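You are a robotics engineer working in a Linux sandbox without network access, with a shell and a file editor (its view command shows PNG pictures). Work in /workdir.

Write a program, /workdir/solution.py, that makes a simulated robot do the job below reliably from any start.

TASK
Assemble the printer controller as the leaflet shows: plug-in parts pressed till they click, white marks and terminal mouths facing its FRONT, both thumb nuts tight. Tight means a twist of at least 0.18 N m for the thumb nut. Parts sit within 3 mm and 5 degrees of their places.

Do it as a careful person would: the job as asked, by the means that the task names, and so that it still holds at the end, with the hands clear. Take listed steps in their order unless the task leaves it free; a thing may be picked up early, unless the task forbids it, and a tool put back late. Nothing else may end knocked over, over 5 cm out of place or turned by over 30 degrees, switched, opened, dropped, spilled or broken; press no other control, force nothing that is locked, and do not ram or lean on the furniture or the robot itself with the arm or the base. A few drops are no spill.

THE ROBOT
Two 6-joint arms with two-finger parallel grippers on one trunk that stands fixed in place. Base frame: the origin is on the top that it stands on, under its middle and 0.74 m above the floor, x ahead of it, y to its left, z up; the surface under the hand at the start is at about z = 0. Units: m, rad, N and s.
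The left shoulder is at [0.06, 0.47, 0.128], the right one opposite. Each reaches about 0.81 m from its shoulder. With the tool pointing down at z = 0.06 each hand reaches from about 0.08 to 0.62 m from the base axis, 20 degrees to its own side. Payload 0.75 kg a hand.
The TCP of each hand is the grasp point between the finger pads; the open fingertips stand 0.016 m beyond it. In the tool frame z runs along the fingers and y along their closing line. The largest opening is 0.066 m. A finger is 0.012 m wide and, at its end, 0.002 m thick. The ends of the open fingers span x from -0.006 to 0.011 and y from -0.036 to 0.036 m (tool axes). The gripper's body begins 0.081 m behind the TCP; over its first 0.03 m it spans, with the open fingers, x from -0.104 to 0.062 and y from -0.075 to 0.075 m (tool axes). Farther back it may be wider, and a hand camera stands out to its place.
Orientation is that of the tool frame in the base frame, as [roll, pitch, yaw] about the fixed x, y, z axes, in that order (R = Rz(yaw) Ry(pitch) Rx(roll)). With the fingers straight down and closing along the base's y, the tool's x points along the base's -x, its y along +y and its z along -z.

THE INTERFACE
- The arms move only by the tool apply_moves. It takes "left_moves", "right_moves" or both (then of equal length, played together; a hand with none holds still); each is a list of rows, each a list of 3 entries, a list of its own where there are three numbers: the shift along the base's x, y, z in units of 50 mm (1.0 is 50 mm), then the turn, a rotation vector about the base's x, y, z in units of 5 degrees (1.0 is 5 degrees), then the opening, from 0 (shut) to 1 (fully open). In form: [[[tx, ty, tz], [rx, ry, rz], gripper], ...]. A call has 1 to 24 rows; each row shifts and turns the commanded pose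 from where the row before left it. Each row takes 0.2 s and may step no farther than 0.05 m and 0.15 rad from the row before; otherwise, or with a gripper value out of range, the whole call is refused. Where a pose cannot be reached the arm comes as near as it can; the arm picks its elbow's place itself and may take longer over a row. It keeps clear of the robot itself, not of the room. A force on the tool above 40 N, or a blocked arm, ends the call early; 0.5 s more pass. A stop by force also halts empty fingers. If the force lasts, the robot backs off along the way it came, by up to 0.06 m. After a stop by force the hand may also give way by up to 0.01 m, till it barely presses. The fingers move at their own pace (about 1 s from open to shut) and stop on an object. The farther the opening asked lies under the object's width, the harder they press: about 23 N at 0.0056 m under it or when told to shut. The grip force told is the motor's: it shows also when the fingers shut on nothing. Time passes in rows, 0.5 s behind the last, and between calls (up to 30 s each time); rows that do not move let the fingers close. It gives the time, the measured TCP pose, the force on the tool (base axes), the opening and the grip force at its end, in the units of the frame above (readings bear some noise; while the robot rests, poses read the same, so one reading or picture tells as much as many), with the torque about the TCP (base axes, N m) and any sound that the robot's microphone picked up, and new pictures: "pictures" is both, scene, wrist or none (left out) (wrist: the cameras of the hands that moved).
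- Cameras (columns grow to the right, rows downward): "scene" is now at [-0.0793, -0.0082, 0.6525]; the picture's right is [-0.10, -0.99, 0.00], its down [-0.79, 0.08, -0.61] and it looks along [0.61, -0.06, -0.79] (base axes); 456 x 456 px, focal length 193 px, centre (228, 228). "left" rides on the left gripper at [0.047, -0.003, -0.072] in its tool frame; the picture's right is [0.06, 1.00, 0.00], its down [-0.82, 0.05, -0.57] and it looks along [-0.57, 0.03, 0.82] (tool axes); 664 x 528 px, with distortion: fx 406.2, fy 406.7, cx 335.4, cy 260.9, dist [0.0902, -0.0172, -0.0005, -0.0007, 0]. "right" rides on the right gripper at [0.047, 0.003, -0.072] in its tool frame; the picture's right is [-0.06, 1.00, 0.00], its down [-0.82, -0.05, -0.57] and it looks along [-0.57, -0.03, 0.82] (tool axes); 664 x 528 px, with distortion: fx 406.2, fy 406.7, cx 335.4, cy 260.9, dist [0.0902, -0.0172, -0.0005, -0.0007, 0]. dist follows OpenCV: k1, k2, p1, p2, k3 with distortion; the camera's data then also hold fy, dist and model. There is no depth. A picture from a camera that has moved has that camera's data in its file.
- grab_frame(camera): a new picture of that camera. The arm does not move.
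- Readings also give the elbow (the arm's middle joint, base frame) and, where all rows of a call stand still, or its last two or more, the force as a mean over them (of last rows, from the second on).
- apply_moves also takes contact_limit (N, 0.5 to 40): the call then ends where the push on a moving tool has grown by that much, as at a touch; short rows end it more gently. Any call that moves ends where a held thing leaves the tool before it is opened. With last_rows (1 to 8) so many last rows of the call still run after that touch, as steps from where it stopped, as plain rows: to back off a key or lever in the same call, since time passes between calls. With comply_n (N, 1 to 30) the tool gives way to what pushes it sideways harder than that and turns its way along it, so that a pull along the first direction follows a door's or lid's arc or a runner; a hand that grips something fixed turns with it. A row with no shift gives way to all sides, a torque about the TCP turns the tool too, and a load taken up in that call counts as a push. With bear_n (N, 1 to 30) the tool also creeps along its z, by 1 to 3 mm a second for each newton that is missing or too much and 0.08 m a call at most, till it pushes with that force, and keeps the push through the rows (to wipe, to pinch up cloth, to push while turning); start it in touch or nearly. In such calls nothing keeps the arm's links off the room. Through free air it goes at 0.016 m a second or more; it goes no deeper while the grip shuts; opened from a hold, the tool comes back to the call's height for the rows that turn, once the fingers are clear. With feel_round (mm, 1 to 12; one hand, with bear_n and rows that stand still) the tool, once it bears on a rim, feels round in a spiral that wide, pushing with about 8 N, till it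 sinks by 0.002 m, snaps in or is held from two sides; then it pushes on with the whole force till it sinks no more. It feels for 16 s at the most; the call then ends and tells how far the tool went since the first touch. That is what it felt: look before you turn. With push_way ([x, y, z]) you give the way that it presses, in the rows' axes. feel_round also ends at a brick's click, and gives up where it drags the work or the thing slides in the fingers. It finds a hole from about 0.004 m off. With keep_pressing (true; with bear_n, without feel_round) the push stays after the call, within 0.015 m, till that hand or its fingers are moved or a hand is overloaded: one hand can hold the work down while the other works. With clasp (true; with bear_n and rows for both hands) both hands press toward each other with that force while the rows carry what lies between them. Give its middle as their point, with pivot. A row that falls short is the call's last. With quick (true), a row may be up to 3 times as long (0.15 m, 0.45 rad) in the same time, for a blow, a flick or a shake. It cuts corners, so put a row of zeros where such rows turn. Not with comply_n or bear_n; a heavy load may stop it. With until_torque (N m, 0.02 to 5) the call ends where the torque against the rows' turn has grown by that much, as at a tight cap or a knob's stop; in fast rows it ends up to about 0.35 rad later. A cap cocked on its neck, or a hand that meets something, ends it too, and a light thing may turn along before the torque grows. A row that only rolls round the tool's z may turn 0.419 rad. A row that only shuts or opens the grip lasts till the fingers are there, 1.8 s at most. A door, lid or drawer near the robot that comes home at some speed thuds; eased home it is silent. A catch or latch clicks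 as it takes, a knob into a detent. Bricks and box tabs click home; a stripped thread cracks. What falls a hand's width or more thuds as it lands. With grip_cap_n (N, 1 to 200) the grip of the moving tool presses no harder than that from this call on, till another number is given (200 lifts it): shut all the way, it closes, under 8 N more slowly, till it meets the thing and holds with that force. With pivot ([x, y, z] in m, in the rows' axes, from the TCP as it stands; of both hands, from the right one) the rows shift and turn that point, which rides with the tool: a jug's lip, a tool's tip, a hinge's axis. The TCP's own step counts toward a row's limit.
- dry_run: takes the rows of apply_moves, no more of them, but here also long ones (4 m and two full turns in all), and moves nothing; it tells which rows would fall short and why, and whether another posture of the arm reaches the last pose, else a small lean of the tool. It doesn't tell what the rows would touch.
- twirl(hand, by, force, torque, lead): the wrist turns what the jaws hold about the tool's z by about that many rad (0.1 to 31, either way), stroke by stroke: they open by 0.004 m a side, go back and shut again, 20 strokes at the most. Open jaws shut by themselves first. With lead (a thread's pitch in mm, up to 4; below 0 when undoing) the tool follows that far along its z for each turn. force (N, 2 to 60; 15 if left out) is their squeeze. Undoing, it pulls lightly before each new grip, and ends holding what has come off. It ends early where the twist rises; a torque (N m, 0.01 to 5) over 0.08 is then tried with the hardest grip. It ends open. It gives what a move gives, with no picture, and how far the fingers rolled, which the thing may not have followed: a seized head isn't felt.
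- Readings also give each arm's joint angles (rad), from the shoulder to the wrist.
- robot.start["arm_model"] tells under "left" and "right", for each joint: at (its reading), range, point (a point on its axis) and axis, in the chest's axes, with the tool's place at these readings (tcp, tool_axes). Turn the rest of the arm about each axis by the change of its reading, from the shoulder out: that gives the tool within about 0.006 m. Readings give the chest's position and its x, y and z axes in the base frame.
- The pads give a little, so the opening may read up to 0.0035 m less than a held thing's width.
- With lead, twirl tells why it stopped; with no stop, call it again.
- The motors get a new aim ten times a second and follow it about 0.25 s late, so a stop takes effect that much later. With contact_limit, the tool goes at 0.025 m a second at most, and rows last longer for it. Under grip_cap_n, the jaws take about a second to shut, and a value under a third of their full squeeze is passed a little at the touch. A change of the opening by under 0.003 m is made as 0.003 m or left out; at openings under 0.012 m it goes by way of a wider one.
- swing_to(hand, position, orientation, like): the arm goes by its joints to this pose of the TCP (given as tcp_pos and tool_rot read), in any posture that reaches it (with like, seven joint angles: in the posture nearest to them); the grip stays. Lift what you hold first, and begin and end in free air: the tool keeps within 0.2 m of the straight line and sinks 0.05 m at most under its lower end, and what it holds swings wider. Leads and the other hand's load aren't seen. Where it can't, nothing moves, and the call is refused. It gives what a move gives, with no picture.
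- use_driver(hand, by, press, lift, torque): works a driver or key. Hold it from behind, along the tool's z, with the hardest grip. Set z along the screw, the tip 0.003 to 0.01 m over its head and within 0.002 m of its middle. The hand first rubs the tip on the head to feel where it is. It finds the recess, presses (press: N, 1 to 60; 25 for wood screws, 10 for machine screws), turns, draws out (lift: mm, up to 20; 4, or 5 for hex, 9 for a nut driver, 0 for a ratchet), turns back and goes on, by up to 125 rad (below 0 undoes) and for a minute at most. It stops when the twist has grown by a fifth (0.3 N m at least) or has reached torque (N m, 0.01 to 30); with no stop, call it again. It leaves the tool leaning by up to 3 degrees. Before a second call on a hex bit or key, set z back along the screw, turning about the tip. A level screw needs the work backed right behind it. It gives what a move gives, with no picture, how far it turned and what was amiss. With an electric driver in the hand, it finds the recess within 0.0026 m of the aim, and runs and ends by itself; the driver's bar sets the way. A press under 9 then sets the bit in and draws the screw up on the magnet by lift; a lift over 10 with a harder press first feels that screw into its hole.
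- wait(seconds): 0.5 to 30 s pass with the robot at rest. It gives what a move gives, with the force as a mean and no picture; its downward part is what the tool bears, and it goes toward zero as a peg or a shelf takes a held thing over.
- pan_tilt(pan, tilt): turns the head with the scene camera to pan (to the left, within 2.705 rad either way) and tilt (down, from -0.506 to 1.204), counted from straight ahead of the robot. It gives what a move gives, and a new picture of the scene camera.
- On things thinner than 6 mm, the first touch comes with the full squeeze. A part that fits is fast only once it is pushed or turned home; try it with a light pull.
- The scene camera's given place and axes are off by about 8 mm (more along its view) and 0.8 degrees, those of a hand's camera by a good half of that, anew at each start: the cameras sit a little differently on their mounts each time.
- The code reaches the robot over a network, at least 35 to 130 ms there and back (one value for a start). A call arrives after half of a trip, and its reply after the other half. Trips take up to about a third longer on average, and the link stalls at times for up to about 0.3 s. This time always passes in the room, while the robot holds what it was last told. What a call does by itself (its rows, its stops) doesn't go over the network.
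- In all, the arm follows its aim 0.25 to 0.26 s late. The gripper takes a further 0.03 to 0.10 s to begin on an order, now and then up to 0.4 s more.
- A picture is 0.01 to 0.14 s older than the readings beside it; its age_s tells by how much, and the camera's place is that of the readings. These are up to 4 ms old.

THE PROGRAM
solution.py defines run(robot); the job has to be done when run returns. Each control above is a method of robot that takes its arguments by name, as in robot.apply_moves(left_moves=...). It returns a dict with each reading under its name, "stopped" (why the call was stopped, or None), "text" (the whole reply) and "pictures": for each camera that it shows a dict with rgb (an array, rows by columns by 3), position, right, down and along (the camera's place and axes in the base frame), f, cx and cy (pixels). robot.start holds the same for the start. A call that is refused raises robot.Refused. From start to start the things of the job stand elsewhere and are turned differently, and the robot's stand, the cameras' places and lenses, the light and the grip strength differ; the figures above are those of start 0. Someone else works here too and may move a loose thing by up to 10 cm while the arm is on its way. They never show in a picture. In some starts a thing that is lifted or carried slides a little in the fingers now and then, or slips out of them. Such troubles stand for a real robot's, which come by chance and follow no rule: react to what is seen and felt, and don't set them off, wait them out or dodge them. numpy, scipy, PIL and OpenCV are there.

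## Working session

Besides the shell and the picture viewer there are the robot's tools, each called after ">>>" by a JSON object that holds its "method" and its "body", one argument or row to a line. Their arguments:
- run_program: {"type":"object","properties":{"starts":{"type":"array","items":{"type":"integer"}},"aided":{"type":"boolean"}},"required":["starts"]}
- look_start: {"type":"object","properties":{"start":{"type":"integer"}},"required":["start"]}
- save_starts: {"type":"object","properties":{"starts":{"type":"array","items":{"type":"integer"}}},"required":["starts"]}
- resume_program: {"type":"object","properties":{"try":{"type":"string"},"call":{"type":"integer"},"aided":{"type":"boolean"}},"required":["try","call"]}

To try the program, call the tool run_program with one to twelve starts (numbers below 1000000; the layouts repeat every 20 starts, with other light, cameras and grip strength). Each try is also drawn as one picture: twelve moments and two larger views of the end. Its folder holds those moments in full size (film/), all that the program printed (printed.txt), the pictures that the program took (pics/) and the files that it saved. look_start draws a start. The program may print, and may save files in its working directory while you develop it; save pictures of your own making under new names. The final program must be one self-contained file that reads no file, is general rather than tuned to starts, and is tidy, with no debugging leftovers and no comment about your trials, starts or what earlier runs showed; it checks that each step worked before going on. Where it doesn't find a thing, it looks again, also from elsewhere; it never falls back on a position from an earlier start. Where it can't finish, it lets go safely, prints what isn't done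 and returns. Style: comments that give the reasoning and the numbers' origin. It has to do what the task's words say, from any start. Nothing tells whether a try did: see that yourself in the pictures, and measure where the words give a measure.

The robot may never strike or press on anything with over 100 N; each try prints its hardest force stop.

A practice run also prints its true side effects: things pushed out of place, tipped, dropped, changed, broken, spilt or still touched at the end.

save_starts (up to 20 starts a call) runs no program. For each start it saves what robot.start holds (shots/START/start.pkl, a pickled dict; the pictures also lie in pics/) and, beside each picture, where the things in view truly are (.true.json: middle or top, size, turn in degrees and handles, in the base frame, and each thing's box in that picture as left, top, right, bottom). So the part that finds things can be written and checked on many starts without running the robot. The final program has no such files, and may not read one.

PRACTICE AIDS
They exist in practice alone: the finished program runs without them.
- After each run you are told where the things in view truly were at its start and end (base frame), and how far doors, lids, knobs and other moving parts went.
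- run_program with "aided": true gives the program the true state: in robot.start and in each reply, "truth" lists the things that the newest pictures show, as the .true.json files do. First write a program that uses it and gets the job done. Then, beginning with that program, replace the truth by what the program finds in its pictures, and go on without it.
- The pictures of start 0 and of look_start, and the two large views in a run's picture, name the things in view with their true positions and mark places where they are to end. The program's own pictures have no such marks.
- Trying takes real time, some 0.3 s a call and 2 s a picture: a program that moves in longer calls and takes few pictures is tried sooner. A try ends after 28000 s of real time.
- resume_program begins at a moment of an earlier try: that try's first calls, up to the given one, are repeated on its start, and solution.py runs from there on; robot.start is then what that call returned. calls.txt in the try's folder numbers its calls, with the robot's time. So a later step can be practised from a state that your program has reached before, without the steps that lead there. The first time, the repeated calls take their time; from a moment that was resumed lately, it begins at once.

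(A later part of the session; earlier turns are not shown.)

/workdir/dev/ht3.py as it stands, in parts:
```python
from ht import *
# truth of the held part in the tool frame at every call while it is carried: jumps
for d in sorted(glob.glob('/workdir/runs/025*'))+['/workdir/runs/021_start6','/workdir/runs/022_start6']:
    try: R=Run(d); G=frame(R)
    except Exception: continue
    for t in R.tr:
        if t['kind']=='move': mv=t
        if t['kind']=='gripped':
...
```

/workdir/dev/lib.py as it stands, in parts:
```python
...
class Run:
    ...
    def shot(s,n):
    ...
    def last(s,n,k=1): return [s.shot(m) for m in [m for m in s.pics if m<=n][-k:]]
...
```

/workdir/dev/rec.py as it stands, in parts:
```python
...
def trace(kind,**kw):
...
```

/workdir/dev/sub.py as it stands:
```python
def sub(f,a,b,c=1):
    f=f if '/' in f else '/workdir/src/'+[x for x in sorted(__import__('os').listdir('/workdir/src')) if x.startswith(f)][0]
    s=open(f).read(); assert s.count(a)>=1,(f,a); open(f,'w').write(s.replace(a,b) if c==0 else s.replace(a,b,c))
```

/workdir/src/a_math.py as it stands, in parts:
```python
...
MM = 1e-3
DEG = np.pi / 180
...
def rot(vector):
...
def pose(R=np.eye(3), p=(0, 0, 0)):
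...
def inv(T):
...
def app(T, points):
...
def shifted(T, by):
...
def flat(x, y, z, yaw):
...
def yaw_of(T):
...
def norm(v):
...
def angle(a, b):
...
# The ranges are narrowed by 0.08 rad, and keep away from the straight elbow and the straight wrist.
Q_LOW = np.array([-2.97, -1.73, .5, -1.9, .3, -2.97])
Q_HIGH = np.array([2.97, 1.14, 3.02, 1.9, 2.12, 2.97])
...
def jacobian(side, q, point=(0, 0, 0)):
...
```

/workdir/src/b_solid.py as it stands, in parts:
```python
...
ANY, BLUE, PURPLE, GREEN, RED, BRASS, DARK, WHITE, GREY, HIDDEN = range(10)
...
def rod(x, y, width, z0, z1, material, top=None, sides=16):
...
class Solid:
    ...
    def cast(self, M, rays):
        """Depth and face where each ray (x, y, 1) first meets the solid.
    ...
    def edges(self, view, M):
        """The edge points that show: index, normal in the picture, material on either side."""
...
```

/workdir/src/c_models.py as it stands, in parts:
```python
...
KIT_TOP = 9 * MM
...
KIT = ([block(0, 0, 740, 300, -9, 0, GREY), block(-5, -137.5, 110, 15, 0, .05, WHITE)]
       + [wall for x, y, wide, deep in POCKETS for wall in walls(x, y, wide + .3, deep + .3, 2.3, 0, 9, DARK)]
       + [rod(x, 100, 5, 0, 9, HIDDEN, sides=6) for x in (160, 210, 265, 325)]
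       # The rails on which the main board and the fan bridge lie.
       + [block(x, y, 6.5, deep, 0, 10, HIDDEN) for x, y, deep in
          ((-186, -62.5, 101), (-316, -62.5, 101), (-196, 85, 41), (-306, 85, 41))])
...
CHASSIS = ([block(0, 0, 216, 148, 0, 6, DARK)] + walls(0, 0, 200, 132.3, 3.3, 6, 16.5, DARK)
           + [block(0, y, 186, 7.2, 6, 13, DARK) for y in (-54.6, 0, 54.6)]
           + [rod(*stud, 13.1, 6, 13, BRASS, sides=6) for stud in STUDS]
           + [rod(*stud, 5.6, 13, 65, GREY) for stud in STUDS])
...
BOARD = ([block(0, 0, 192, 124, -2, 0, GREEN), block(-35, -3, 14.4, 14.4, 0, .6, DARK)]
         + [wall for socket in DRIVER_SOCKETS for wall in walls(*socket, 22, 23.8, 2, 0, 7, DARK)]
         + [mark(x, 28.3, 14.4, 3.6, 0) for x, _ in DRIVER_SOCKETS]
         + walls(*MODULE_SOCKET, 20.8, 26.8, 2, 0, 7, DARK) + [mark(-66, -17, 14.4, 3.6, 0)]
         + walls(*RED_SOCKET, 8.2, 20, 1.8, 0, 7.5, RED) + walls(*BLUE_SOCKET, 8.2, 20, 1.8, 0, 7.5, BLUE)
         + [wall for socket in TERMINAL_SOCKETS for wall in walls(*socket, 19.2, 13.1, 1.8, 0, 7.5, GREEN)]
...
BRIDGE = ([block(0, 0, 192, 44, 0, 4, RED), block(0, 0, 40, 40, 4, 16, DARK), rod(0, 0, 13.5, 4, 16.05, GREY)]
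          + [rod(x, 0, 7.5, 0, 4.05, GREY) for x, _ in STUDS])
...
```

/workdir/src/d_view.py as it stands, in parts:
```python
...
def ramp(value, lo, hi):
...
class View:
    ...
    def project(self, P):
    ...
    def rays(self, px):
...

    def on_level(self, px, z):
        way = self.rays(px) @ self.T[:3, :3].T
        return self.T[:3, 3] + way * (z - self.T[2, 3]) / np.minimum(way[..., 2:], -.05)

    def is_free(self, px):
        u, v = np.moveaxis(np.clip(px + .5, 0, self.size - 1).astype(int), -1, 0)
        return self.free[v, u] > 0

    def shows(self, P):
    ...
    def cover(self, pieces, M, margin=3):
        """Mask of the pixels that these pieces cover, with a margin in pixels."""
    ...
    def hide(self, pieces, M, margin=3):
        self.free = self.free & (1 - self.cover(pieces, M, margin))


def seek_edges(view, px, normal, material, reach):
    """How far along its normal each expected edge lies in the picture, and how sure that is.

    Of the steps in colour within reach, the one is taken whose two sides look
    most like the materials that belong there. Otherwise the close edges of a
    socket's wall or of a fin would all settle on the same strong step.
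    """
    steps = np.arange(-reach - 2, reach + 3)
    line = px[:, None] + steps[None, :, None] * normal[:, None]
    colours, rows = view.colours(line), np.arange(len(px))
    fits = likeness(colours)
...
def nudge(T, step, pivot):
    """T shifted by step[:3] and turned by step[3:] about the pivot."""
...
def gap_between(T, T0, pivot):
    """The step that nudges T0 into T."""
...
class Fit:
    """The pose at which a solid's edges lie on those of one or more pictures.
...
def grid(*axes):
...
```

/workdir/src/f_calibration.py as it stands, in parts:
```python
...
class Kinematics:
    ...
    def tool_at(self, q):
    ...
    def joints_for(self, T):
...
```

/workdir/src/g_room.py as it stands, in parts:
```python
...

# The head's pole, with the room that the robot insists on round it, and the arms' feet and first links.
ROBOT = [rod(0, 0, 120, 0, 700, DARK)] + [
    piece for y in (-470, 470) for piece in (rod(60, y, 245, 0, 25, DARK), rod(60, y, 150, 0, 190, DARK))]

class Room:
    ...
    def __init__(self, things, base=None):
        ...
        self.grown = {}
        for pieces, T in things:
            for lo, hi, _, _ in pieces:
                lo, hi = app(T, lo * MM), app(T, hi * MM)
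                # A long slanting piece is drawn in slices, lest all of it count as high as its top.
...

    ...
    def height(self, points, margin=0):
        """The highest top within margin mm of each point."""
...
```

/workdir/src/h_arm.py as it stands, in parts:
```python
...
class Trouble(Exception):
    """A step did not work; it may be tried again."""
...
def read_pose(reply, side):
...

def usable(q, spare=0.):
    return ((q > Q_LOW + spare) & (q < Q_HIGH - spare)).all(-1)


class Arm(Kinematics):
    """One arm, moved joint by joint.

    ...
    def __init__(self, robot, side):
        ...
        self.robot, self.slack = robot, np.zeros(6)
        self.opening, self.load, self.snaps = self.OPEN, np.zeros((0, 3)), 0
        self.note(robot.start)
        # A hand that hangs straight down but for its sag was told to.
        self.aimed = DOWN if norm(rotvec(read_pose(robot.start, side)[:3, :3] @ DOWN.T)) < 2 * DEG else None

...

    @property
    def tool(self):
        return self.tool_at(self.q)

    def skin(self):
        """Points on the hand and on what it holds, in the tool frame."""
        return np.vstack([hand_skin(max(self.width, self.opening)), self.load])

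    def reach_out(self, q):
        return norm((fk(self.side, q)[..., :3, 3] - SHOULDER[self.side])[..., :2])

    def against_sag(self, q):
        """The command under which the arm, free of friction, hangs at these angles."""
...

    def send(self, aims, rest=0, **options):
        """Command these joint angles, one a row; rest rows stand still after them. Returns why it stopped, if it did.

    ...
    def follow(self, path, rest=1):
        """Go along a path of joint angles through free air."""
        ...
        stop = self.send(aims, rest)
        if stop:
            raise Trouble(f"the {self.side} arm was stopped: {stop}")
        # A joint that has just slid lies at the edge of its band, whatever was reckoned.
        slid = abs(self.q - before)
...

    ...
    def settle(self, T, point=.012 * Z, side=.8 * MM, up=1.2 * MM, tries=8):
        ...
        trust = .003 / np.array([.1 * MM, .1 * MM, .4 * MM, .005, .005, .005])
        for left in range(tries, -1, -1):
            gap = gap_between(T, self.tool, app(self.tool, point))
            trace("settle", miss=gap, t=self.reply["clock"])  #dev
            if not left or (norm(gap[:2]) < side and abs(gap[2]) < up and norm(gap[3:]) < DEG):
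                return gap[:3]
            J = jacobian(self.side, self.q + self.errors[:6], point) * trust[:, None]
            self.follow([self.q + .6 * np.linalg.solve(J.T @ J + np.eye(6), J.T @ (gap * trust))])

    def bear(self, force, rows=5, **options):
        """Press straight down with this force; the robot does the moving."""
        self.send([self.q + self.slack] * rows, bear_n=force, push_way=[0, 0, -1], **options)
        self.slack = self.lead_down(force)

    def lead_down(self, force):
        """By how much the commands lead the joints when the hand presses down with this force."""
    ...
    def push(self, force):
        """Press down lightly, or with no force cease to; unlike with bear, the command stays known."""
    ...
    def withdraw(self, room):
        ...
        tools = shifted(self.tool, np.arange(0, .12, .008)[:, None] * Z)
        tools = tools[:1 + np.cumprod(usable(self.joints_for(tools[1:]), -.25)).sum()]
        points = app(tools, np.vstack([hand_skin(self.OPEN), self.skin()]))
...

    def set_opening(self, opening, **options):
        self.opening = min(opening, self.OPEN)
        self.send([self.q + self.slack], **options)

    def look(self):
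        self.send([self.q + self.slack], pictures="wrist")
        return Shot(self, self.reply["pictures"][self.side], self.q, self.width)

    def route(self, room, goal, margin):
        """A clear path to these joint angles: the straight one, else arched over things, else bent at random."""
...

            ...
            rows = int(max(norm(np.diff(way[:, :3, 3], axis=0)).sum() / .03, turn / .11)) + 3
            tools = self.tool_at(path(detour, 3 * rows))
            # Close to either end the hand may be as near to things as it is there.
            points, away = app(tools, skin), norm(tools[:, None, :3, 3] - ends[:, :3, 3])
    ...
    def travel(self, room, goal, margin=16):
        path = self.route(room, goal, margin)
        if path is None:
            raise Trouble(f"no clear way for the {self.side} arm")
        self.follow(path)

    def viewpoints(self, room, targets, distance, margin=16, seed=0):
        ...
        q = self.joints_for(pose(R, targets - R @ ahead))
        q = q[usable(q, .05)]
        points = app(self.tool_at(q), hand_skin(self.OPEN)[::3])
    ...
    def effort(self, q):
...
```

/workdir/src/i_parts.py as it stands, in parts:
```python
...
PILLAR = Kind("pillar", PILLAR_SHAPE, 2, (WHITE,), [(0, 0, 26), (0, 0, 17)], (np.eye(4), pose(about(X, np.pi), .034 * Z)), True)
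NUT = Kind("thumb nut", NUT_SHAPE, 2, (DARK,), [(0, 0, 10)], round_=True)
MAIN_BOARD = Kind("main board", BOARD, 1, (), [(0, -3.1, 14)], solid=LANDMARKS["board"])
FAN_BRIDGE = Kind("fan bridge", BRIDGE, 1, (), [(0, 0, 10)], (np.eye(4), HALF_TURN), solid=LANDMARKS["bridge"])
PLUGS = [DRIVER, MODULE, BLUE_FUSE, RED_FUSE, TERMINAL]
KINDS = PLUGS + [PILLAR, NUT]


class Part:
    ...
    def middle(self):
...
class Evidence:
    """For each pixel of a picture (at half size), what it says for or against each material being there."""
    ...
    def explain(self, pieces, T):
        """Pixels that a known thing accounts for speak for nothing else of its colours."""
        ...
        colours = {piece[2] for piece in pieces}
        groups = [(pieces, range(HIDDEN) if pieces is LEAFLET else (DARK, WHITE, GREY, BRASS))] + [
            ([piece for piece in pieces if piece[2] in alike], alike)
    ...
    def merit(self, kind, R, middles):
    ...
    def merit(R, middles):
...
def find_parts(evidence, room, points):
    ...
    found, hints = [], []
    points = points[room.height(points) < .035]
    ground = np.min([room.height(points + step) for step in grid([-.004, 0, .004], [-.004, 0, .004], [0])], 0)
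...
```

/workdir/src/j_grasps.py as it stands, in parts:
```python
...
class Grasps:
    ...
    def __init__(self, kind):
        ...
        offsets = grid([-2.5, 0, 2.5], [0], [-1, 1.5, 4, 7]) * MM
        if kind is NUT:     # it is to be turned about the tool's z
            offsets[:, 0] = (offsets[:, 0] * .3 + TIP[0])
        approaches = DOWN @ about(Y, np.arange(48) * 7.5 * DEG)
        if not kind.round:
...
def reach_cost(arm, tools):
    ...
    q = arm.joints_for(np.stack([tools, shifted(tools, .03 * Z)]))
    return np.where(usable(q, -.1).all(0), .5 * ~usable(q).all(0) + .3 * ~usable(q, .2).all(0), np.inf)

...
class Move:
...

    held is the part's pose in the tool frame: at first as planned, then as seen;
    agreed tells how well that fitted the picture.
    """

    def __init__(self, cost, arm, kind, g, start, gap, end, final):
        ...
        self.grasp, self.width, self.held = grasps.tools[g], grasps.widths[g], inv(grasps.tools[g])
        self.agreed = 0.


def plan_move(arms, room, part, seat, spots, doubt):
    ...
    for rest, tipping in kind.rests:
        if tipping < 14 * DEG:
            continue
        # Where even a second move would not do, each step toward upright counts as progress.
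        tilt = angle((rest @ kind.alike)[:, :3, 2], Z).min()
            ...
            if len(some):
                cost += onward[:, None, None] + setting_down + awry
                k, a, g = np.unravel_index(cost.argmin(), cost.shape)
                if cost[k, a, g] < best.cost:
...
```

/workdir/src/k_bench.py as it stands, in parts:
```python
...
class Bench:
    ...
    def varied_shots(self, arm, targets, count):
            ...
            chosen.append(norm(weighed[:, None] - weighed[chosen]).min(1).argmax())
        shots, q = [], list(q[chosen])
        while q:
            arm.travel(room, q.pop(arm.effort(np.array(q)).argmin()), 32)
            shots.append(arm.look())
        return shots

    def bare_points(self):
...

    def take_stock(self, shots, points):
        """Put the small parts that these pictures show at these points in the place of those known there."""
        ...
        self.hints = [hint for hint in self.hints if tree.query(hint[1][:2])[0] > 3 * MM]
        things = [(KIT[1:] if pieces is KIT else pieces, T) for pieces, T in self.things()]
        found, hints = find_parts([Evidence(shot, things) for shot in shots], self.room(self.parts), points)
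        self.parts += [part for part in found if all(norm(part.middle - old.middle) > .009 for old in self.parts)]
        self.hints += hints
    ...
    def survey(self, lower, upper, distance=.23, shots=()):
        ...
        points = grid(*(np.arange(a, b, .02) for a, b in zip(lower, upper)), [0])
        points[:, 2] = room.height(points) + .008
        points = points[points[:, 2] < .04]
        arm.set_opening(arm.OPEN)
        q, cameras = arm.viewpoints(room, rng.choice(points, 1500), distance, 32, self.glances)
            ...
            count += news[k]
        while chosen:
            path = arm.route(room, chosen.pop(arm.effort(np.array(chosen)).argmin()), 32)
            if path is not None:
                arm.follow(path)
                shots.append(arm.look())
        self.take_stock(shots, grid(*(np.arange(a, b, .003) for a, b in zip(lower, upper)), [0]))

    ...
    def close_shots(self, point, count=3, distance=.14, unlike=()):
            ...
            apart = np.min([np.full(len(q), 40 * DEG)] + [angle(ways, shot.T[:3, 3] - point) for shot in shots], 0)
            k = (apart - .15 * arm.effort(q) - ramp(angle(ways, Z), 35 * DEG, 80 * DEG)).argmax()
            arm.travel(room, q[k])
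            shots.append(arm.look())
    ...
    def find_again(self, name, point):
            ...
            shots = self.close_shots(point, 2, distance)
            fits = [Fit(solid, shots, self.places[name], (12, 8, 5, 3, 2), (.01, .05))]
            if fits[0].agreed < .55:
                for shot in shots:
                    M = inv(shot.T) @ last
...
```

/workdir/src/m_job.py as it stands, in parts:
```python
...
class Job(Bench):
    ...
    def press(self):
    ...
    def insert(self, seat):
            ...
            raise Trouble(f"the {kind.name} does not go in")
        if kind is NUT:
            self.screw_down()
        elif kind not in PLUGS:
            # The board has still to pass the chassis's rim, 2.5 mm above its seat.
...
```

```bash
cd /workdir/dev; cat > t9.py <<'E'
from lib import *
class B(Job):
    def __init__(s): s.parts,s.hints,s.absent=[],[],None
for d in sorted(glob.glob('/workdir/runs/025*')):
    if 'start4' in d: continue
    R=Run(d); name=None
    for j,t in enumerate(R.tr):
        if t['kind']=='ckpt': ck=t
        if t['kind']=='seat': seat=SEATS[t['k']]
        if t['kind']=='chassis' : ch=t
        if t['kind']=='result' and 'fuse' in seat.kind.name:
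            kind=seat.kind; shots=R.last(t['n'],2); b=B(); b.arms,b.places,b.leaflet=R.arms,dict(ck['places']),R.leaflet; b.mounted=[((KINDS+[MAIN_BOARD,FAN_BRIDGE])[k],T) for k,T in ck['mounted']]
            b.places['chassis']=flat(*ch['T'][:2,3],KIT_TOP,yaw_of(ch['T'])); place=ch['T']@inv(b.places['chassis'])@b.place_of(seat)
            tt=[u for r in R.L[t['n']-2:t['n']+1] for u in r.get('truth',[]) if 'fuse' in u['name'] and norm(np.array(u['centre'][:2])-place[:2,3])<.022]
            leans=pose(rot(grid([-.25,-.12,0,.12,.25],[-.25,-.12,0,.12,.25],[0]))); foot=place[:3,3]+.005*Z
            fits=[Fit(kind.solid,shots,shifted(place,l*Z)@pose(p=.004*Z)@T@pose(p=-.004*Z),(5,3,2),(.001,.001,.002,.1,.1,.03),foot) for l in (CATCH*.7,) for T in leans]
            f=max(fits,key=lambda f:f.merit); D=inv(place)@f.T
            pts=grid(*[np.arange(-.04,.04,.003)]*2,[0]); b.take_stock(shots,pts[norm(pts)<.04]+place[:3,3]*[1,1,0]); P=[p for p in b.parts if p.kind is kind]
            s=' '.join('t%.0f %s a%.2f'%(p.tilt/DEG,((app(inv(place),p.middle)-kind.middle)/MM).round(),p.agreed) for p in P)
            print(d[-2:],t['n'],kind.name[0],'true t%d foot %.0f'%(tt[-1]['tilt'],tt[-1]['foot_top_z'][0]/MM-26.5) if tt else 'none','| old a%.2f | new t%.0f'%(t['agreed'],angle(D[:3,2],Z)/DEG),((app(D,kind.middle)-kind.middle)/MM).round(),'a%.2f n%d |'%(f.agreed,f.count),s)
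E
python t9.py
```

```text
t1 468 r true t90 foot -2 | old a0.39 | new t15 [-1. -1.  0.] a0.49 n313 | t90 [-14.   0.  -8.] a0.74
t1 629 r true t39 foot 0 | old a0.53 | new t6 [ 0. -0.  2.] a0.45 n257 | t35 [1. 6. 4.] a0.69
t1 649 r true t44 foot 0 | old a0.43 | new t5 [0. 0. 0.] a0.44 n281 | t43 [0. 6. 5.] a0.73
t1 668 r true t26 foot 0 | old a0.38 | new t22 [1. 2. 3.] a0.64 n265 | 
t1 830 r true t0 foot -0 | old a0.65 | new t4 [-0.  0.  1.] a0.64 n311 | t7 [ 0. -0. -1.] a0.70
t1 1030 b true t23 foot -0 | old a0.41 | new t19 [-0.  1.  3.] a0.69 n291 | 
t1 1117 b true t75 foot -4 | old a0.54 | new t2 [-2. -0.  1.] a0.46 n238 | t79 [16.  2. -8.] a0.78
t1 1263 b true t90 foot -2 | old a0.49 | new t7 [-1.  1. -2.] a0.55 n279 | 
10 487 r true t0 foot -0 | old a0.56 | new t3 [ 0. -0.  0.] a0.54 n287 | 
10 672 b true t112 foot -2 | old a0.51 | new t16 [-1.  0.  1.] a0.54 n261 | t111 [-11.   5.  -5.] a0.74
10 773 b true t69 foot -4 | old a0.39 | new t11 [ 1. -1. -0.] a0.61 n264 | t73 [14.  2. -6.] a0.81
10 825 b true t11 foot 2 | old a0.43 | new t13 [-1. -1.  3.] a0.59 n274 | 
10 847 b true t9 foot 0 | old a0.72 | new t6 [ 0. -1.  1.] a0.73 n306 | 
13 534 r true t12 foot 4 | old a0.47 | new t16 [0. 0. 3.] a0.59 n285 | 
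13 562 r true t12 foot 2 | old a0.60 | new t10 [1. 1. 3.] a0.70 n305 | 
13 594 r true t11 foot -0 | old a0.47 | new t13 [0. 0. 1.] a0.57 n284 | 
13 619 r true t9 foot -0 | old a0.52 | new t8 [-0.  1.  1.] a0.60 n303 | 
13 647 r true t1 foot -0 | old a0.62 | new t3 [-0. -0. -0.] a0.59 n318 | t11 [ 1.  0. -0.] a0.50
13 861 b true t75 foot -4 | old a0.46 | new t5 [ 0. -1.  0.] a0.46 n296 | 
13 947 b true t112 foot -2 | old a0.41 | new t18 [-1.  2.  2.] a0.43 n298 | t112 [-12. -13.  -5.] a0.67
13 1126 b true t9 foot 2 | old a0.71 | new t8 [-1. -0.  2.] a0.71 n335 | t22 [-4. -2.  4.] a0.49
t2 532 r true t90 foot -2 | old a0.60 | new t5 [ 0. -1. -0.] a0.62 n262 | t90 [-17.   6.  -8.] a0.79
t2 710 r true t114 foot -2 | old a0.44 | new t15 [ 2. -1.  2.] a0.43 n280 | t113 [10. -1. -4.] a0.71
t2 2140 b true t90 foot -2 | old a0.58 | new t15 [ 1. -0.  2.] a0.51 n308 | t87 [15.  2. -8.] a0.75
t2 2480 b true t90 foot 6 | old a0.30 | new t9 [ 0. -1.  3.] a0.40 n239 | 
t8 827 r true t90 foot -2 | old a0.43 | new t6 [0. 0. 1.] a0.57 n265 | t85 [-14.   4.  -8.] a0.69
t8 921 r true t3 foot 2 | old a0.65 | new t5 [0. 1. 2.] a0.70 n313 | t6 [-0.  0.  3.] a0.62
t8 938 r true t1 foot -0 | old a0.61 | new t8 [-0.  0. -0.] a0.56 n293 | 
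t8 1017 b true t90 foot 6 | old a0.38 | new t12 [-0.  1.  2.] a0.46 n263 | 
t8 1308 b true t90 foot -2 | old a0.51 | new t7 [-1. -1. -1.] a0.54 n261 | t91 [14.  3. -8.] a0.83
t8 1559 b true t90 foot 6 | old a0.51 | new t8 [ 0. -0.  2.] a0.38 n216 | 
```

```bash
cd /workdir/dev; python - <<'E'
s=open('t9.py').read()
a=s.index("            f=max(fits"); 
s=s[:a]+'''            ev=[Evidence(sh,[(KIT[1:] if p is KIT else p,T) for p,T in b.things()]) for sh in shots]
            Ts=np.array([f.T for f in fits]); col=np.mean([e.merit(kind,Ts[:,:3,:3],app(Ts,kind.middle[None])[:,0]) for e in ev],0)
            out=''
            for sc in (np.array([f.merit for f in fits]),np.array([f.agreed for f in fits])+col/150):
                k=sc.argmax(); f=fits[k]; D=inv(place)@f.T; out+=' | t%.0f %s a%.2f c%.0f'%(angle(D[:3,2],Z)/DEG,((app(D,kind.middle)-kind.middle)/MM).round().astype(int),f.agreed,col[k])
            print(d[-2:],t['n'],kind.name[0],'true t%d foot %.0f'%(tt[-1]['tilt'],tt[-1]['foot_top_z'][0]/MM-26.5) if tt else 'none',out,[int(angle(sh.T[:3,3]-foot,Z)/DEG) for sh in shots])
'''
open('t9b.py','w').write(s)
E
python t9b.py | sort -k5.2n
```

```text
10 487 r true t0 foot -0  | t3 [0 0 0] a0.54 c27 | t4 [0 0 0] a0.52 c33 [23, 20]
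10 672 b true t112 foot -2  | t16 [-1  0  1] a0.54 c-46 | t16 [-1  0  1] a0.54 c-46 [20, 18]
10 773 b true t69 foot -4  | t11 [ 1 -1  0] a0.61 c-26 | t11 [ 1 -1  0] a0.61 c-26 [17, 17]
10 825 b true t11 foot 2  | t13 [-1 -1  3] a0.59 c35 | t13 [-1 -1  3] a0.59 c35 [27, 12]
10 847 b true t9 foot 0  | t6 [ 0 -1  1] a0.73 c24 | t6 [ 0 -1  1] a0.73 c24 [23, 17]
13 1126 b true t9 foot 2  | t8 [-1  0  2] a0.71 c54 | t8 [-1  0  2] a0.71 c54 [34, 15]
13 534 r true t12 foot 4  | t16 [0 0 3] a0.59 c17 | t16 [0 0 3] a0.59 c17 [0, 34]
13 562 r true t12 foot 2  | t10 [1 1 3] a0.70 c31 | t10 [1 1 3] a0.70 c31 [11, 35]
13 594 r true t11 foot -0  | t13 [0 0 1] a0.57 c3 | t13 [0 0 1] a0.57 c3 [11, 33]
13 619 r true t9 foot -0  | t8 [0 1 1] a0.60 c-0 | t8 [0 1 1] a0.60 c-0 [13, 30]
13 647 r true t1 foot -0  | t3 [0 0 0] a0.59 c40 | t4 [ 0  0 -1] a0.59 c47 [20, 30]
13 861 b true t75 foot -4  | t5 [ 0 -1  0] a0.46 c-50 | t5 [ 0 -1  0] a0.46 c-50 [31, 26]
13 947 b true t112 foot -2  | t18 [-1  2  2] a0.43 c-45 | t18 [-1  2  2] a0.43 c-45 [31, 22]
t1 1030 b true t23 foot -0  | t19 [0 1 3] a0.69 c41 | t19 [0 1 3] a0.69 c41 [4, 32]
t1 1117 b true t75 foot -4  | t2 [-2  0  1] a0.46 c-55 | t3 [-1 -1 -1] a0.45 c-44 [17, 20]
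t1 1263 b true t90 foot -2  | t7 [-1  1 -2] a0.55 c-52 | t22 [ 1 -2  1] a0.52 c-4 [21, 20]
t1 468 r true t90 foot -2  | t15 [-1 -1  0] a0.49 c-14 | t15 [-1 -1  0] a0.49 c-14 [13, 20]
t1 629 r true t39 foot 0  | t6 [0 0 2] a0.45 c13 | t15 [0 1 1] a0.41 c23 [3, 33]
t1 649 r true t44 foot 0  | t5 [0 0 0] a0.44 c4 | t15 [0 1 3] a0.38 c21 [21, 31]
t1 668 r true t26 foot 0  | t22 [1 2 3] a0.64 c48 | t22 [1 2 3] a0.64 c48 [15, 31]
t1 830 r true t0 foot -0  | t4 [0 0 1] a0.64 c29 | t4 [0 0 1] a0.64 c29 [30, 19]
t2 2140 b true t90 foot -2  | t15 [1 0 2] a0.51 c-11 | t15 [1 0 2] a0.51 c-11 [21, 19]
t2 2480 b true t90 foot 6  | t9 [ 0 -1  3] a0.40 c-33 | t10 [ 0 -1  2] a0.36 c-28 [18, 19]
t2 532 r true t90 foot -2  | t5 [ 0 -1  0] a0.62 c-37 | t5 [ 0 -1  0] a0.62 c-37 [2, 34]
t2 710 r true t114 foot -2  | t15 [ 2 -1  2] a0.43 c-22 | t15 [ 2 -1  2] a0.43 c-22 [18, 31]
t8 1017 b true t90 foot 6  | t12 [0 1 2] a0.46 c-57 | t13 [0 1 2] a0.43 c-49 [23, 18]
t8 1308 b true t90 foot -2  | t7 [-1 -1 -1] a0.54 c-44 | t7 [-1 -1 -1] a0.51 c-38 [12, 34]
t8 1559 b true t90 foot 6  | t8 [0 0 2] a0.38 c-30 | t7 [-1  0  3] a0.38 c-27 [17, 20]
t8 827 r true t90 foot -2  | t6 [0 0 1] a0.57 c-47 | t17 [-1  0  1] a0.56 c-21 [7, 38]
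t8 921 r true t3 foot 2  | t5 [0 1 2] a0.70 c42 | t5 [0 1 2] a0.70 c42 [33, 22]
t8 938 r true t1 foot -0  | t8 [0 0 0] a0.56 c-1 | t8 [0 0 0] a0.56 c-1 [20, 26]
```

```bash
cd /workdir/dev; cp -r ../src /workdir/dev/src_025; cat > e1.py <<'E'
from sub import sub
# ---- view
sub('d_view','''    def on_level(self, px, z):
        way = self.rays(px) @ self.T[:3, :3].T
        return self.T[:3, 3] + way * (z - self.T[2, 3]) / np.minimum(way[..., 2:], -.05)

''','''    def at(self, image, px):
        u, v = np.moveaxis(np.clip(px + .5, 0, self.size - 1).astype(int), -1, 0)
        return image[v, u]

''')
sub('d_view','''        u, v = np.moveaxis(np.clip(px + .5, 0, self.size - 1).astype(int), -1, 0)
        return self.free[v, u] > 0
''','''        return self.at(self.free, px) > 0
''')
sub('d_view','''        self.free = self.free & (1 - self.cover(pieces, M, margin))
''','''        self.free = self.free & (1 - self.cover(pieces, M, margin))

    def creases(self):
        """Every edge in the picture, strong or faint, as a complex number of size up to 1.

        Its angle is twice that of the edge's normal, so it does not matter which side is the brighter.
        """
        tones = np.sqrt(self.rgb / self.white + .02)
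        slope = (cv2.Sobel(tones, -1, 1, 0) + 1j * cv2.Sobel(tones, -1, 0, 1)) / 8
        twice = np.sum(slope ** 2, -1)
        size = np.sqrt(abs(twice)) + 1e-6
        return twice / cv2.dilate(size, np.ones((5, 5))) ** 2 * ramp(size, .004, .016) * self.free
''')
# ---- arms
sub('a_math','-1.73, .5, -1.9','-1.73, .7, -1.9')
sub('g_room','''# The head's pole, with the room that the robot insists on round it, and the arms' feet and first links.
ROBOT = [rod(0, 0, 120, 0, 700, DARK)] + [
    piece for y in (-470, 470) for piece in (rod(60, y, 245, 0, 25, DARK), rod(60, y, 150, 0, 190, DARK))]''',
'''# The head's pole and the arms' feet and first links, with the room that the robot insists on round them.
ROBOT = [rod(0, 0, 140, 0, 700, DARK)] + [
    piece for y in (-470, 470) for piece in (rod(60, y, 245, 0, 25, DARK), rod(60, y, 215, 0, 190, DARK))]''')
sub('h_arm','''def usable(q, spare=0.):
    return ((q > Q_LOW + spare) & (q < Q_HIGH - spare)).all(-1)


''','')
sub('h_arm','''        self.opening, self.load, self.snaps = self.OPEN, np.zeros((0, 3)), 0
''','''        self.opening, self.load, self.snaps = self.OPEN, np.zeros((0, 3)), 0
        self.barred = np.full((1, 5), 9.)      # postures that the robot would not go to
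''')
sub('h_arm','''    def skin(self):''','''    @property
    def twist(self):
        """The torque against a clockwise roll of the tool, as seen from behind it."""
        return -read_pose(self.reply, self.side)[:3, 2] @ self.reply[self.side + "_ft_torque"]

    def from_barred(self, q):
        return norm(q[..., None, :5] - self.barred).min(-1)

    def usable(self, q, spare=0.):
        return ((q > Q_LOW + spare) & (q < Q_HIGH - spare)).all(-1) & (self.from_barred(q) > .15)

    def skin(self):''')
sub('h_arm','''        if stop:
            raise Trouble(f"the {self.side} arm was stopped: {stop}")
''','''        if stop == "out of reach":
            self.barred = np.vstack([self.barred, path[min(norm(path - self.q).argmin() + 1, len(path) - 1)][:5]])
        if stop:
            raise Trouble(f"the {self.side} arm was stopped: {stop}")
''')
sub('h_arm','''        for left in range(tries, -1, -1):
            gap = gap_between(T, self.tool, app(self.tool, point))
            trace("settle", miss=gap, t=self.reply["clock"])  #dev
            if not left or (norm(gap[:2]) < side and abs(gap[2]) < up and norm(gap[3:]) < DEG):
                return gap[:3]
            J = jacobian(self.side, self.q + self.errors[:6], point) * trust[:, None]
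            self.follow([self.q + .6 * np.linalg.solve(J.T @ J + np.eye(6), J.T @ (gap * trust))])
''','''        owed = np.zeros(6)      # asked of the joints, but not done
        for _ in range(tries):
            gap = gap_between(T, self.tool, app(self.tool, point))
            trace("settle", miss=gap, t=self.reply["clock"])  #dev
            if norm(gap[:2]) < side and abs(gap[2]) < up and norm(gap[3:]) < DEG:
                return
            J = jacobian(self.side, self.q + self.errors[:6], point)
            # Friction accounts for 8 mm at most. Beyond that the hand leans on something, and must ease off.
            if norm(J[:3] @ owed) > .008:
                trace("blocked", owed=J[:3] @ owed, gap=gap)  #dev
                self.slack = self.slack + owed
                return self.push(0)
            J = J * trust[:, None]
            goal = self.q + .6 * np.linalg.solve(J.T @ J + np.eye(6), J.T @ (gap * trust))
            self.follow(goal[None])
            owed += goal - self.q
''')
sub('h_arm','''    def bear(self, force, rows=5, **options):
        """Press straight down with this force; the robot does the moving."""
        self.send([self.q + self.slack] * rows, bear_n=force, push_way=[0, 0, -1], **options)
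        self.slack = self.lead_down(force)
''','''    def bear(self, force, rows=5, to=None, **options):
        """Press straight down with this force, if need be while moving to another tool pose."""
        step = 0 if to is None else self.joints_for(to) - self.q
        self.send([self.q + self.slack + step] * rows, bear_n=force, push_way=[0, 0, -1], **options)
        self.slack = self.lead_down(force)

    def ease(self):
        """End a hard press. Friction now holds the hand down, so the commands hardly lead it."""
        self.bear(2)
        self.slack *= .4
''')
sub('h_arm','np.cumprod(usable(self.joints_for(tools[1:]), -.25)).sum()]','np.cumprod(within_limits(self.joints_for(tools[1:]), -.25)).sum()]')
sub('h_arm','''        return ((q > Q_LOW + spare) & (q < Q_HIGH - spare)).all(-1) & (self.from_barred(q) > .15)''','''        return within_limits(q, spare) & (self.from_barred(q) > .15)''')
sub('h_arm','''class Arm(Kinematics):''','''def within_limits(q, spare):
    return ((q > Q_LOW + spare) & (q < Q_HIGH - spare)).all(-1)


class Arm(Kinematics):''')
sub('h_arm','''    def set_opening(self, opening, **options):
        self.opening = min(opening, self.OPEN)
        self.send([self.q + self.slack], **options)

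    def look(self):
        self.send([self.q + self.slack], pictures="wrist")
''','''    def set_opening(self, opening):
        self.opening = min(opening, self.OPEN)
        self.send([self.q + self.slack])

    def look(self):
        self.send([self.q + self.slack], pictures="wrist")
''')
sub('h_arm','''            tools = self.tool_at(path(detour, 3 * rows))
''','''            if self.from_barred(path(detour, 3 * rows)).min() < min(.15, .95 * self.from_barred(self.q)):
                continue
            tools = self.tool_at(path(detour, 3 * rows))
''')
sub('h_arm','''        path = self.route(room, goal, margin)
        if path is None:
            raise Trouble(f"no clear way for the {self.side} arm")
        self.follow(path)
''','''        """Go to these joint angles; where the robot balks at a posture on the way, by another route."""
        for left in (2, 1, 0):
            path, known = self.route(room, goal, margin), len(self.barred)
            if path is None:
                raise Trouble(f"no clear way for the {self.side} arm")
            try:
                return self.follow(path)
            except Trouble:
                trace("balked", q=self.q, goal=goal, text=self.reply["text"])  #dev
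                if len(self.barred) == known or not left or not self.usable(goal, -.1):
                    raise

    def look_from(self, room, postures, margin):
        """Pictures from these postures, the nearest first; those that cannot be got to are left out."""
        postures, shots = list(postures), []
        while postures:
            try:
                self.travel(room, postures.pop(self.effort(np.array(postures)).argmin()), margin)
                shots.append(self.look())
            except Trouble as trouble:
                print(f"a look is left out: {trouble}")
        return shots
''')
sub('h_arm','q = q[usable(q, .05)]','q = q[self.usable(q, .05)]')
# ---- grasps
sub('j_grasps','np.where(usable(q, -.1).all(0), .5 * ~usable(q).all(0) + .3 * ~usable(q, .2).all(0), np.inf)',
 'np.where(arm.usable(q, -.1).all(0), .5 * ~within_limits(q, 0).all(0) + .3 * ~within_limits(q, .2).all(0), np.inf)')
sub('j_grasps','''        if kind is NUT:     # it is to be turned about the tool's z
            offsets[:, 0] = (offsets[:, 0] * .3 + TIP[0])
''','''        if kind is NUT:
            offsets[:, 0] = offsets[:, 0] * .2 + TIP[0] - NUT_AXIS[0]
''')
sub('j_grasps','''in the tool frame


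class Grasps''','''in the tool frame
# A nut is turned about the tool's z, but the pads hold it best about their middle.
NUT_AXIS = 1.3 * MM * X


class Grasps''')
sub('j_grasps','''    held is the part's pose in the tool frame: at first as planned, then as seen;
    agreed tells how well that fitted the picture.
    """
''','''    held is the part's pose in the tool frame: at first as planned, then as seen.
    """
    # Between the pads a part can only slide, or turn about the closing line.
    SLIDES = grid(np.arange(-5, 5.1, .5), [0], np.arange(-6, 6.1, .5)) * MM
    TURNS = np.array([0, -6, 6, -12, 12, -18, 18, -26, 26]) * DEG
''')
sub('j_grasps','''        self.agreed = 0.
''','''        self.docked = False     # whether it is in its seat or on its stud, and so must not be carried off
        self.felt = self.marks = None

    def in_tool_frame(self, shot):
        view = copy.copy(shot)
        view.T = self.arm.mount
        return view, view.creases()

    def memorise(self, shot):
        """Note the part's edges as they show when the fingers have just shut on it."""
        view, creases = self.in_tool_frame(shot)
        self.felt, M = self.held, inv(view.T) @ self.held
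        px = np.argwhere(view.cover(self.kind.pieces, M, 2) & (abs(creases) > .85))[:, ::-1]
        px = px[::len(px) // 300 + 1]
        depth, face = self.kind.solid.cast(M, view.rays(px))
        depth = np.where(face < 0, app(M, self.kind.middle)[2], depth)
        self.marks = app(inv(M), view.rays(px) * depth[:, None]), view.at(creases, px)

    def compare(self, shot):
        """Update held if the part has moved in the fingers since then; whether it is recognised.

        The model's edges alone fit false poses too well in so close a view. They count
        for less than the noted ones, and any movement has to pay for itself.
        """
        (view, creases), solid = self.in_tool_frame(shot), self.kind.solid

        def support(M, points, edges, by=0):
            px = view.project(app(M, points) + (self.SLIDES @ view.T[:3, :3])[:, None]) + by
            return np.maximum((view.at(creases, px) * np.conj(edges)).real, 0) / (len(edges) + 10)

        turned, scores = [nudge(self.felt, np.r_[0, 0, 0, turn * Y], TIP - .004 * Z) for turn in self.TURNS], []
        for M in inv(view.T) @ np.array(turned):
            i, normal, _ = solid.edges(view, M)
            i, normal = i[::len(i) // 200 + 1], normal[::len(i) // 200 + 1]
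            drawn = np.max([support(M, solid.points[i], (normal @ [1, 1j]) ** 2, by * normal) for by in (-1, 0, 1)], 0)
            scores.append(.3 * drawn.sum(1) + .7 * support(M, *self.marks).sum(1))
        worth = np.array(scores) - .012 * norm(self.SLIDES) / MM - .004 * abs(self.TURNS)[:, None] / DEG
        turn, slide = np.unravel_index(worth.argmax(), worth.shape)
        if turn or norm(self.SLIDES[slide]) > 1.2 * MM:
            self.felt = shifted(turned[turn], self.SLIDES[slide])
        sag = .04 if solid.radius > .05 else .01
        fit = Fit(solid, [view], self.felt, (5, 3, 2), (.0007, .0005, .0007, .01, sag, .01), TIP)
        change = gap_between(fit.T, self.held, TIP)
        trace("held", T=fit.T, T0=self.held, agreed=fit.agreed, count=fit.count, width=self.arm.width, near=scores[turn][slide], slide=self.SLIDES[slide], turn=self.TURNS[turn])  #dev
        if scores[turn][slide] < .2 and fit.agreed < .55:
            return False
        if norm(change[:3]) > .4 * MM or norm(change[3:]) > 1.5 * DEG:
            self.held = fit.T
        return True
''')
sub('j_grasps','''        if tipping < 14 * DEG:
            continue
''','''        if tipping < 14 * DEG and not kind.round:
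            continue
''')
sub('j_grasps','''                cost += onward[:, None, None] + setting_down + awry
''','''                cost += onward[:, None, None] + setting_down + awry + (tipping < 14 * DEG)     # it may roll
''')
# ---- finder
sub('i_parts','''        for pieces, T in things:
            self.explain(pieces, T)
''','''        unexplained = self.gain.copy()
        for pieces, T in things:
            if pieces is BOARD or pieces is BRIDGE:     # their plates hide what was listed before them
                plate = cv2.erode(shot.cover(pieces[:1], inv(shot.T) @ T, 0), np.ones((9, 9)))[::2, ::2] > 0
                self.gain[plate] = unexplained[plate]
            self.explain(pieces, T)
''')
sub('i_parts','''groups = [(pieces, range(HIDDEN) if''','''groups = [(pieces[pieces is BRIDGE:], range(HIDDEN) if''')
sub('i_parts','points = points[room.height(points) < .035]','points = points[room.height(points) < HIGHEST_FLOOR]')
sub('i_parts','''KINDS = PLUGS + [PILLAR, NUT]
''','''KINDS = PLUGS + [PILLAR, NUT]
HIGHEST_FLOOR = .066    # that a part can fall on: the mounted bridge
''')
# ---- bench
sub('k_bench','''        shots, q = [], list(q[chosen])
        while q:
            arm.travel(room, q.pop(arm.effort(np.array(q)).argmin()), 32)
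            shots.append(arm.look())
        return shots
''','''        shots = arm.look_from(room, q[chosen], 32)
        if len(shots) < count - 2:
            raise Trouble("the kit cannot be looked at")
        return shots
''')
sub('k_bench','''    def take_stock(self, shots, points):''','''    def evidence(self, shots):
        """What these pictures show beyond the known things. The studs come last: they stand out of the plates."""
        things = [(KIT[1:] if pieces is KIT else pieces, T) for pieces, T in self.things()]
        return [Evidence(shot, things + [(CHASSIS[-2:], self.places["chassis"])]) for shot in shots]

    def take_stock(self, shots, points):''')
sub('k_bench','''        things = [(KIT[1:] if pieces is KIT else pieces, T) for pieces, T in self.things()]
        found, hints = find_parts([Evidence(shot, things) for shot in shots], self.room(self.parts), points)
''','''        found, hints = find_parts(self.evidence(shots), self.room(self.parts), points)
''')
sub('k_bench','''        points[:, 2] = room.height(points) + .008
        points = points[points[:, 2] < .04]
''','''        points = points[room.height(points) < HIGHEST_FLOOR]
        points[:, 2] = room.height(points) + .008
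''')
sub('k_bench','''        while chosen:
            path = arm.route(room, chosen.pop(arm.effort(np.array(chosen)).argmin()), 32)
            if path is not None:
                arm.follow(path)
                shots.append(arm.look())
''','''        shots += arm.look_from(room, chosen, 32)
''')
sub('k_bench','''            k = (apart - .15 * arm.effort(q) - ramp(angle(ways, Z), 35 * DEG, 80 * DEG)).argmax()
''','''            # From straight above, neither a part's height nor its lean would show.
            k = (apart - .15 * arm.effort(q) - abs(angle(ways, Z) - 30 * DEG)).argmax()
''')
sub('k_bench','''            fits = [Fit(solid, shots, self.places[name], (12, 8, 5, 3, 2), (.01, .05))]
            if fits[0].agreed < .55:
''','''            # Most of their edges run along x, so they also fit fairly well when shifted that way.
            fits = [Fit(solid, shots, self.places[name] @ pose(p=x * X), (12, 8, 5, 3, 2), (.01, .05)) for x in (0, -.012, .012)]
            if max(fit.agreed for fit in fits) < .6:
''')
E
python e1.py; grep -n "usable(" ../src/*.py
```

```text
../src/h_arm.py:68:    def usable(self, q, spare=0.):
../src/h_arm.py:247:                if len(self.barred) == known or not left or not self.usable(goal, -.1):
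../src/h_arm.py:268:        q = q[self.usable(q, .05)]
../src/j_grasps.py:66:    return np.where(arm.usable(q, -.1).all(0), .5 * ~within_limits(q, 0).all(0) + .3 * ~within_limits(q, .2).all(0), np.inf)
../src/m_job.py:224:            tool = tools[usable(arm.joints_for(tools), -.1).argmax()]
```

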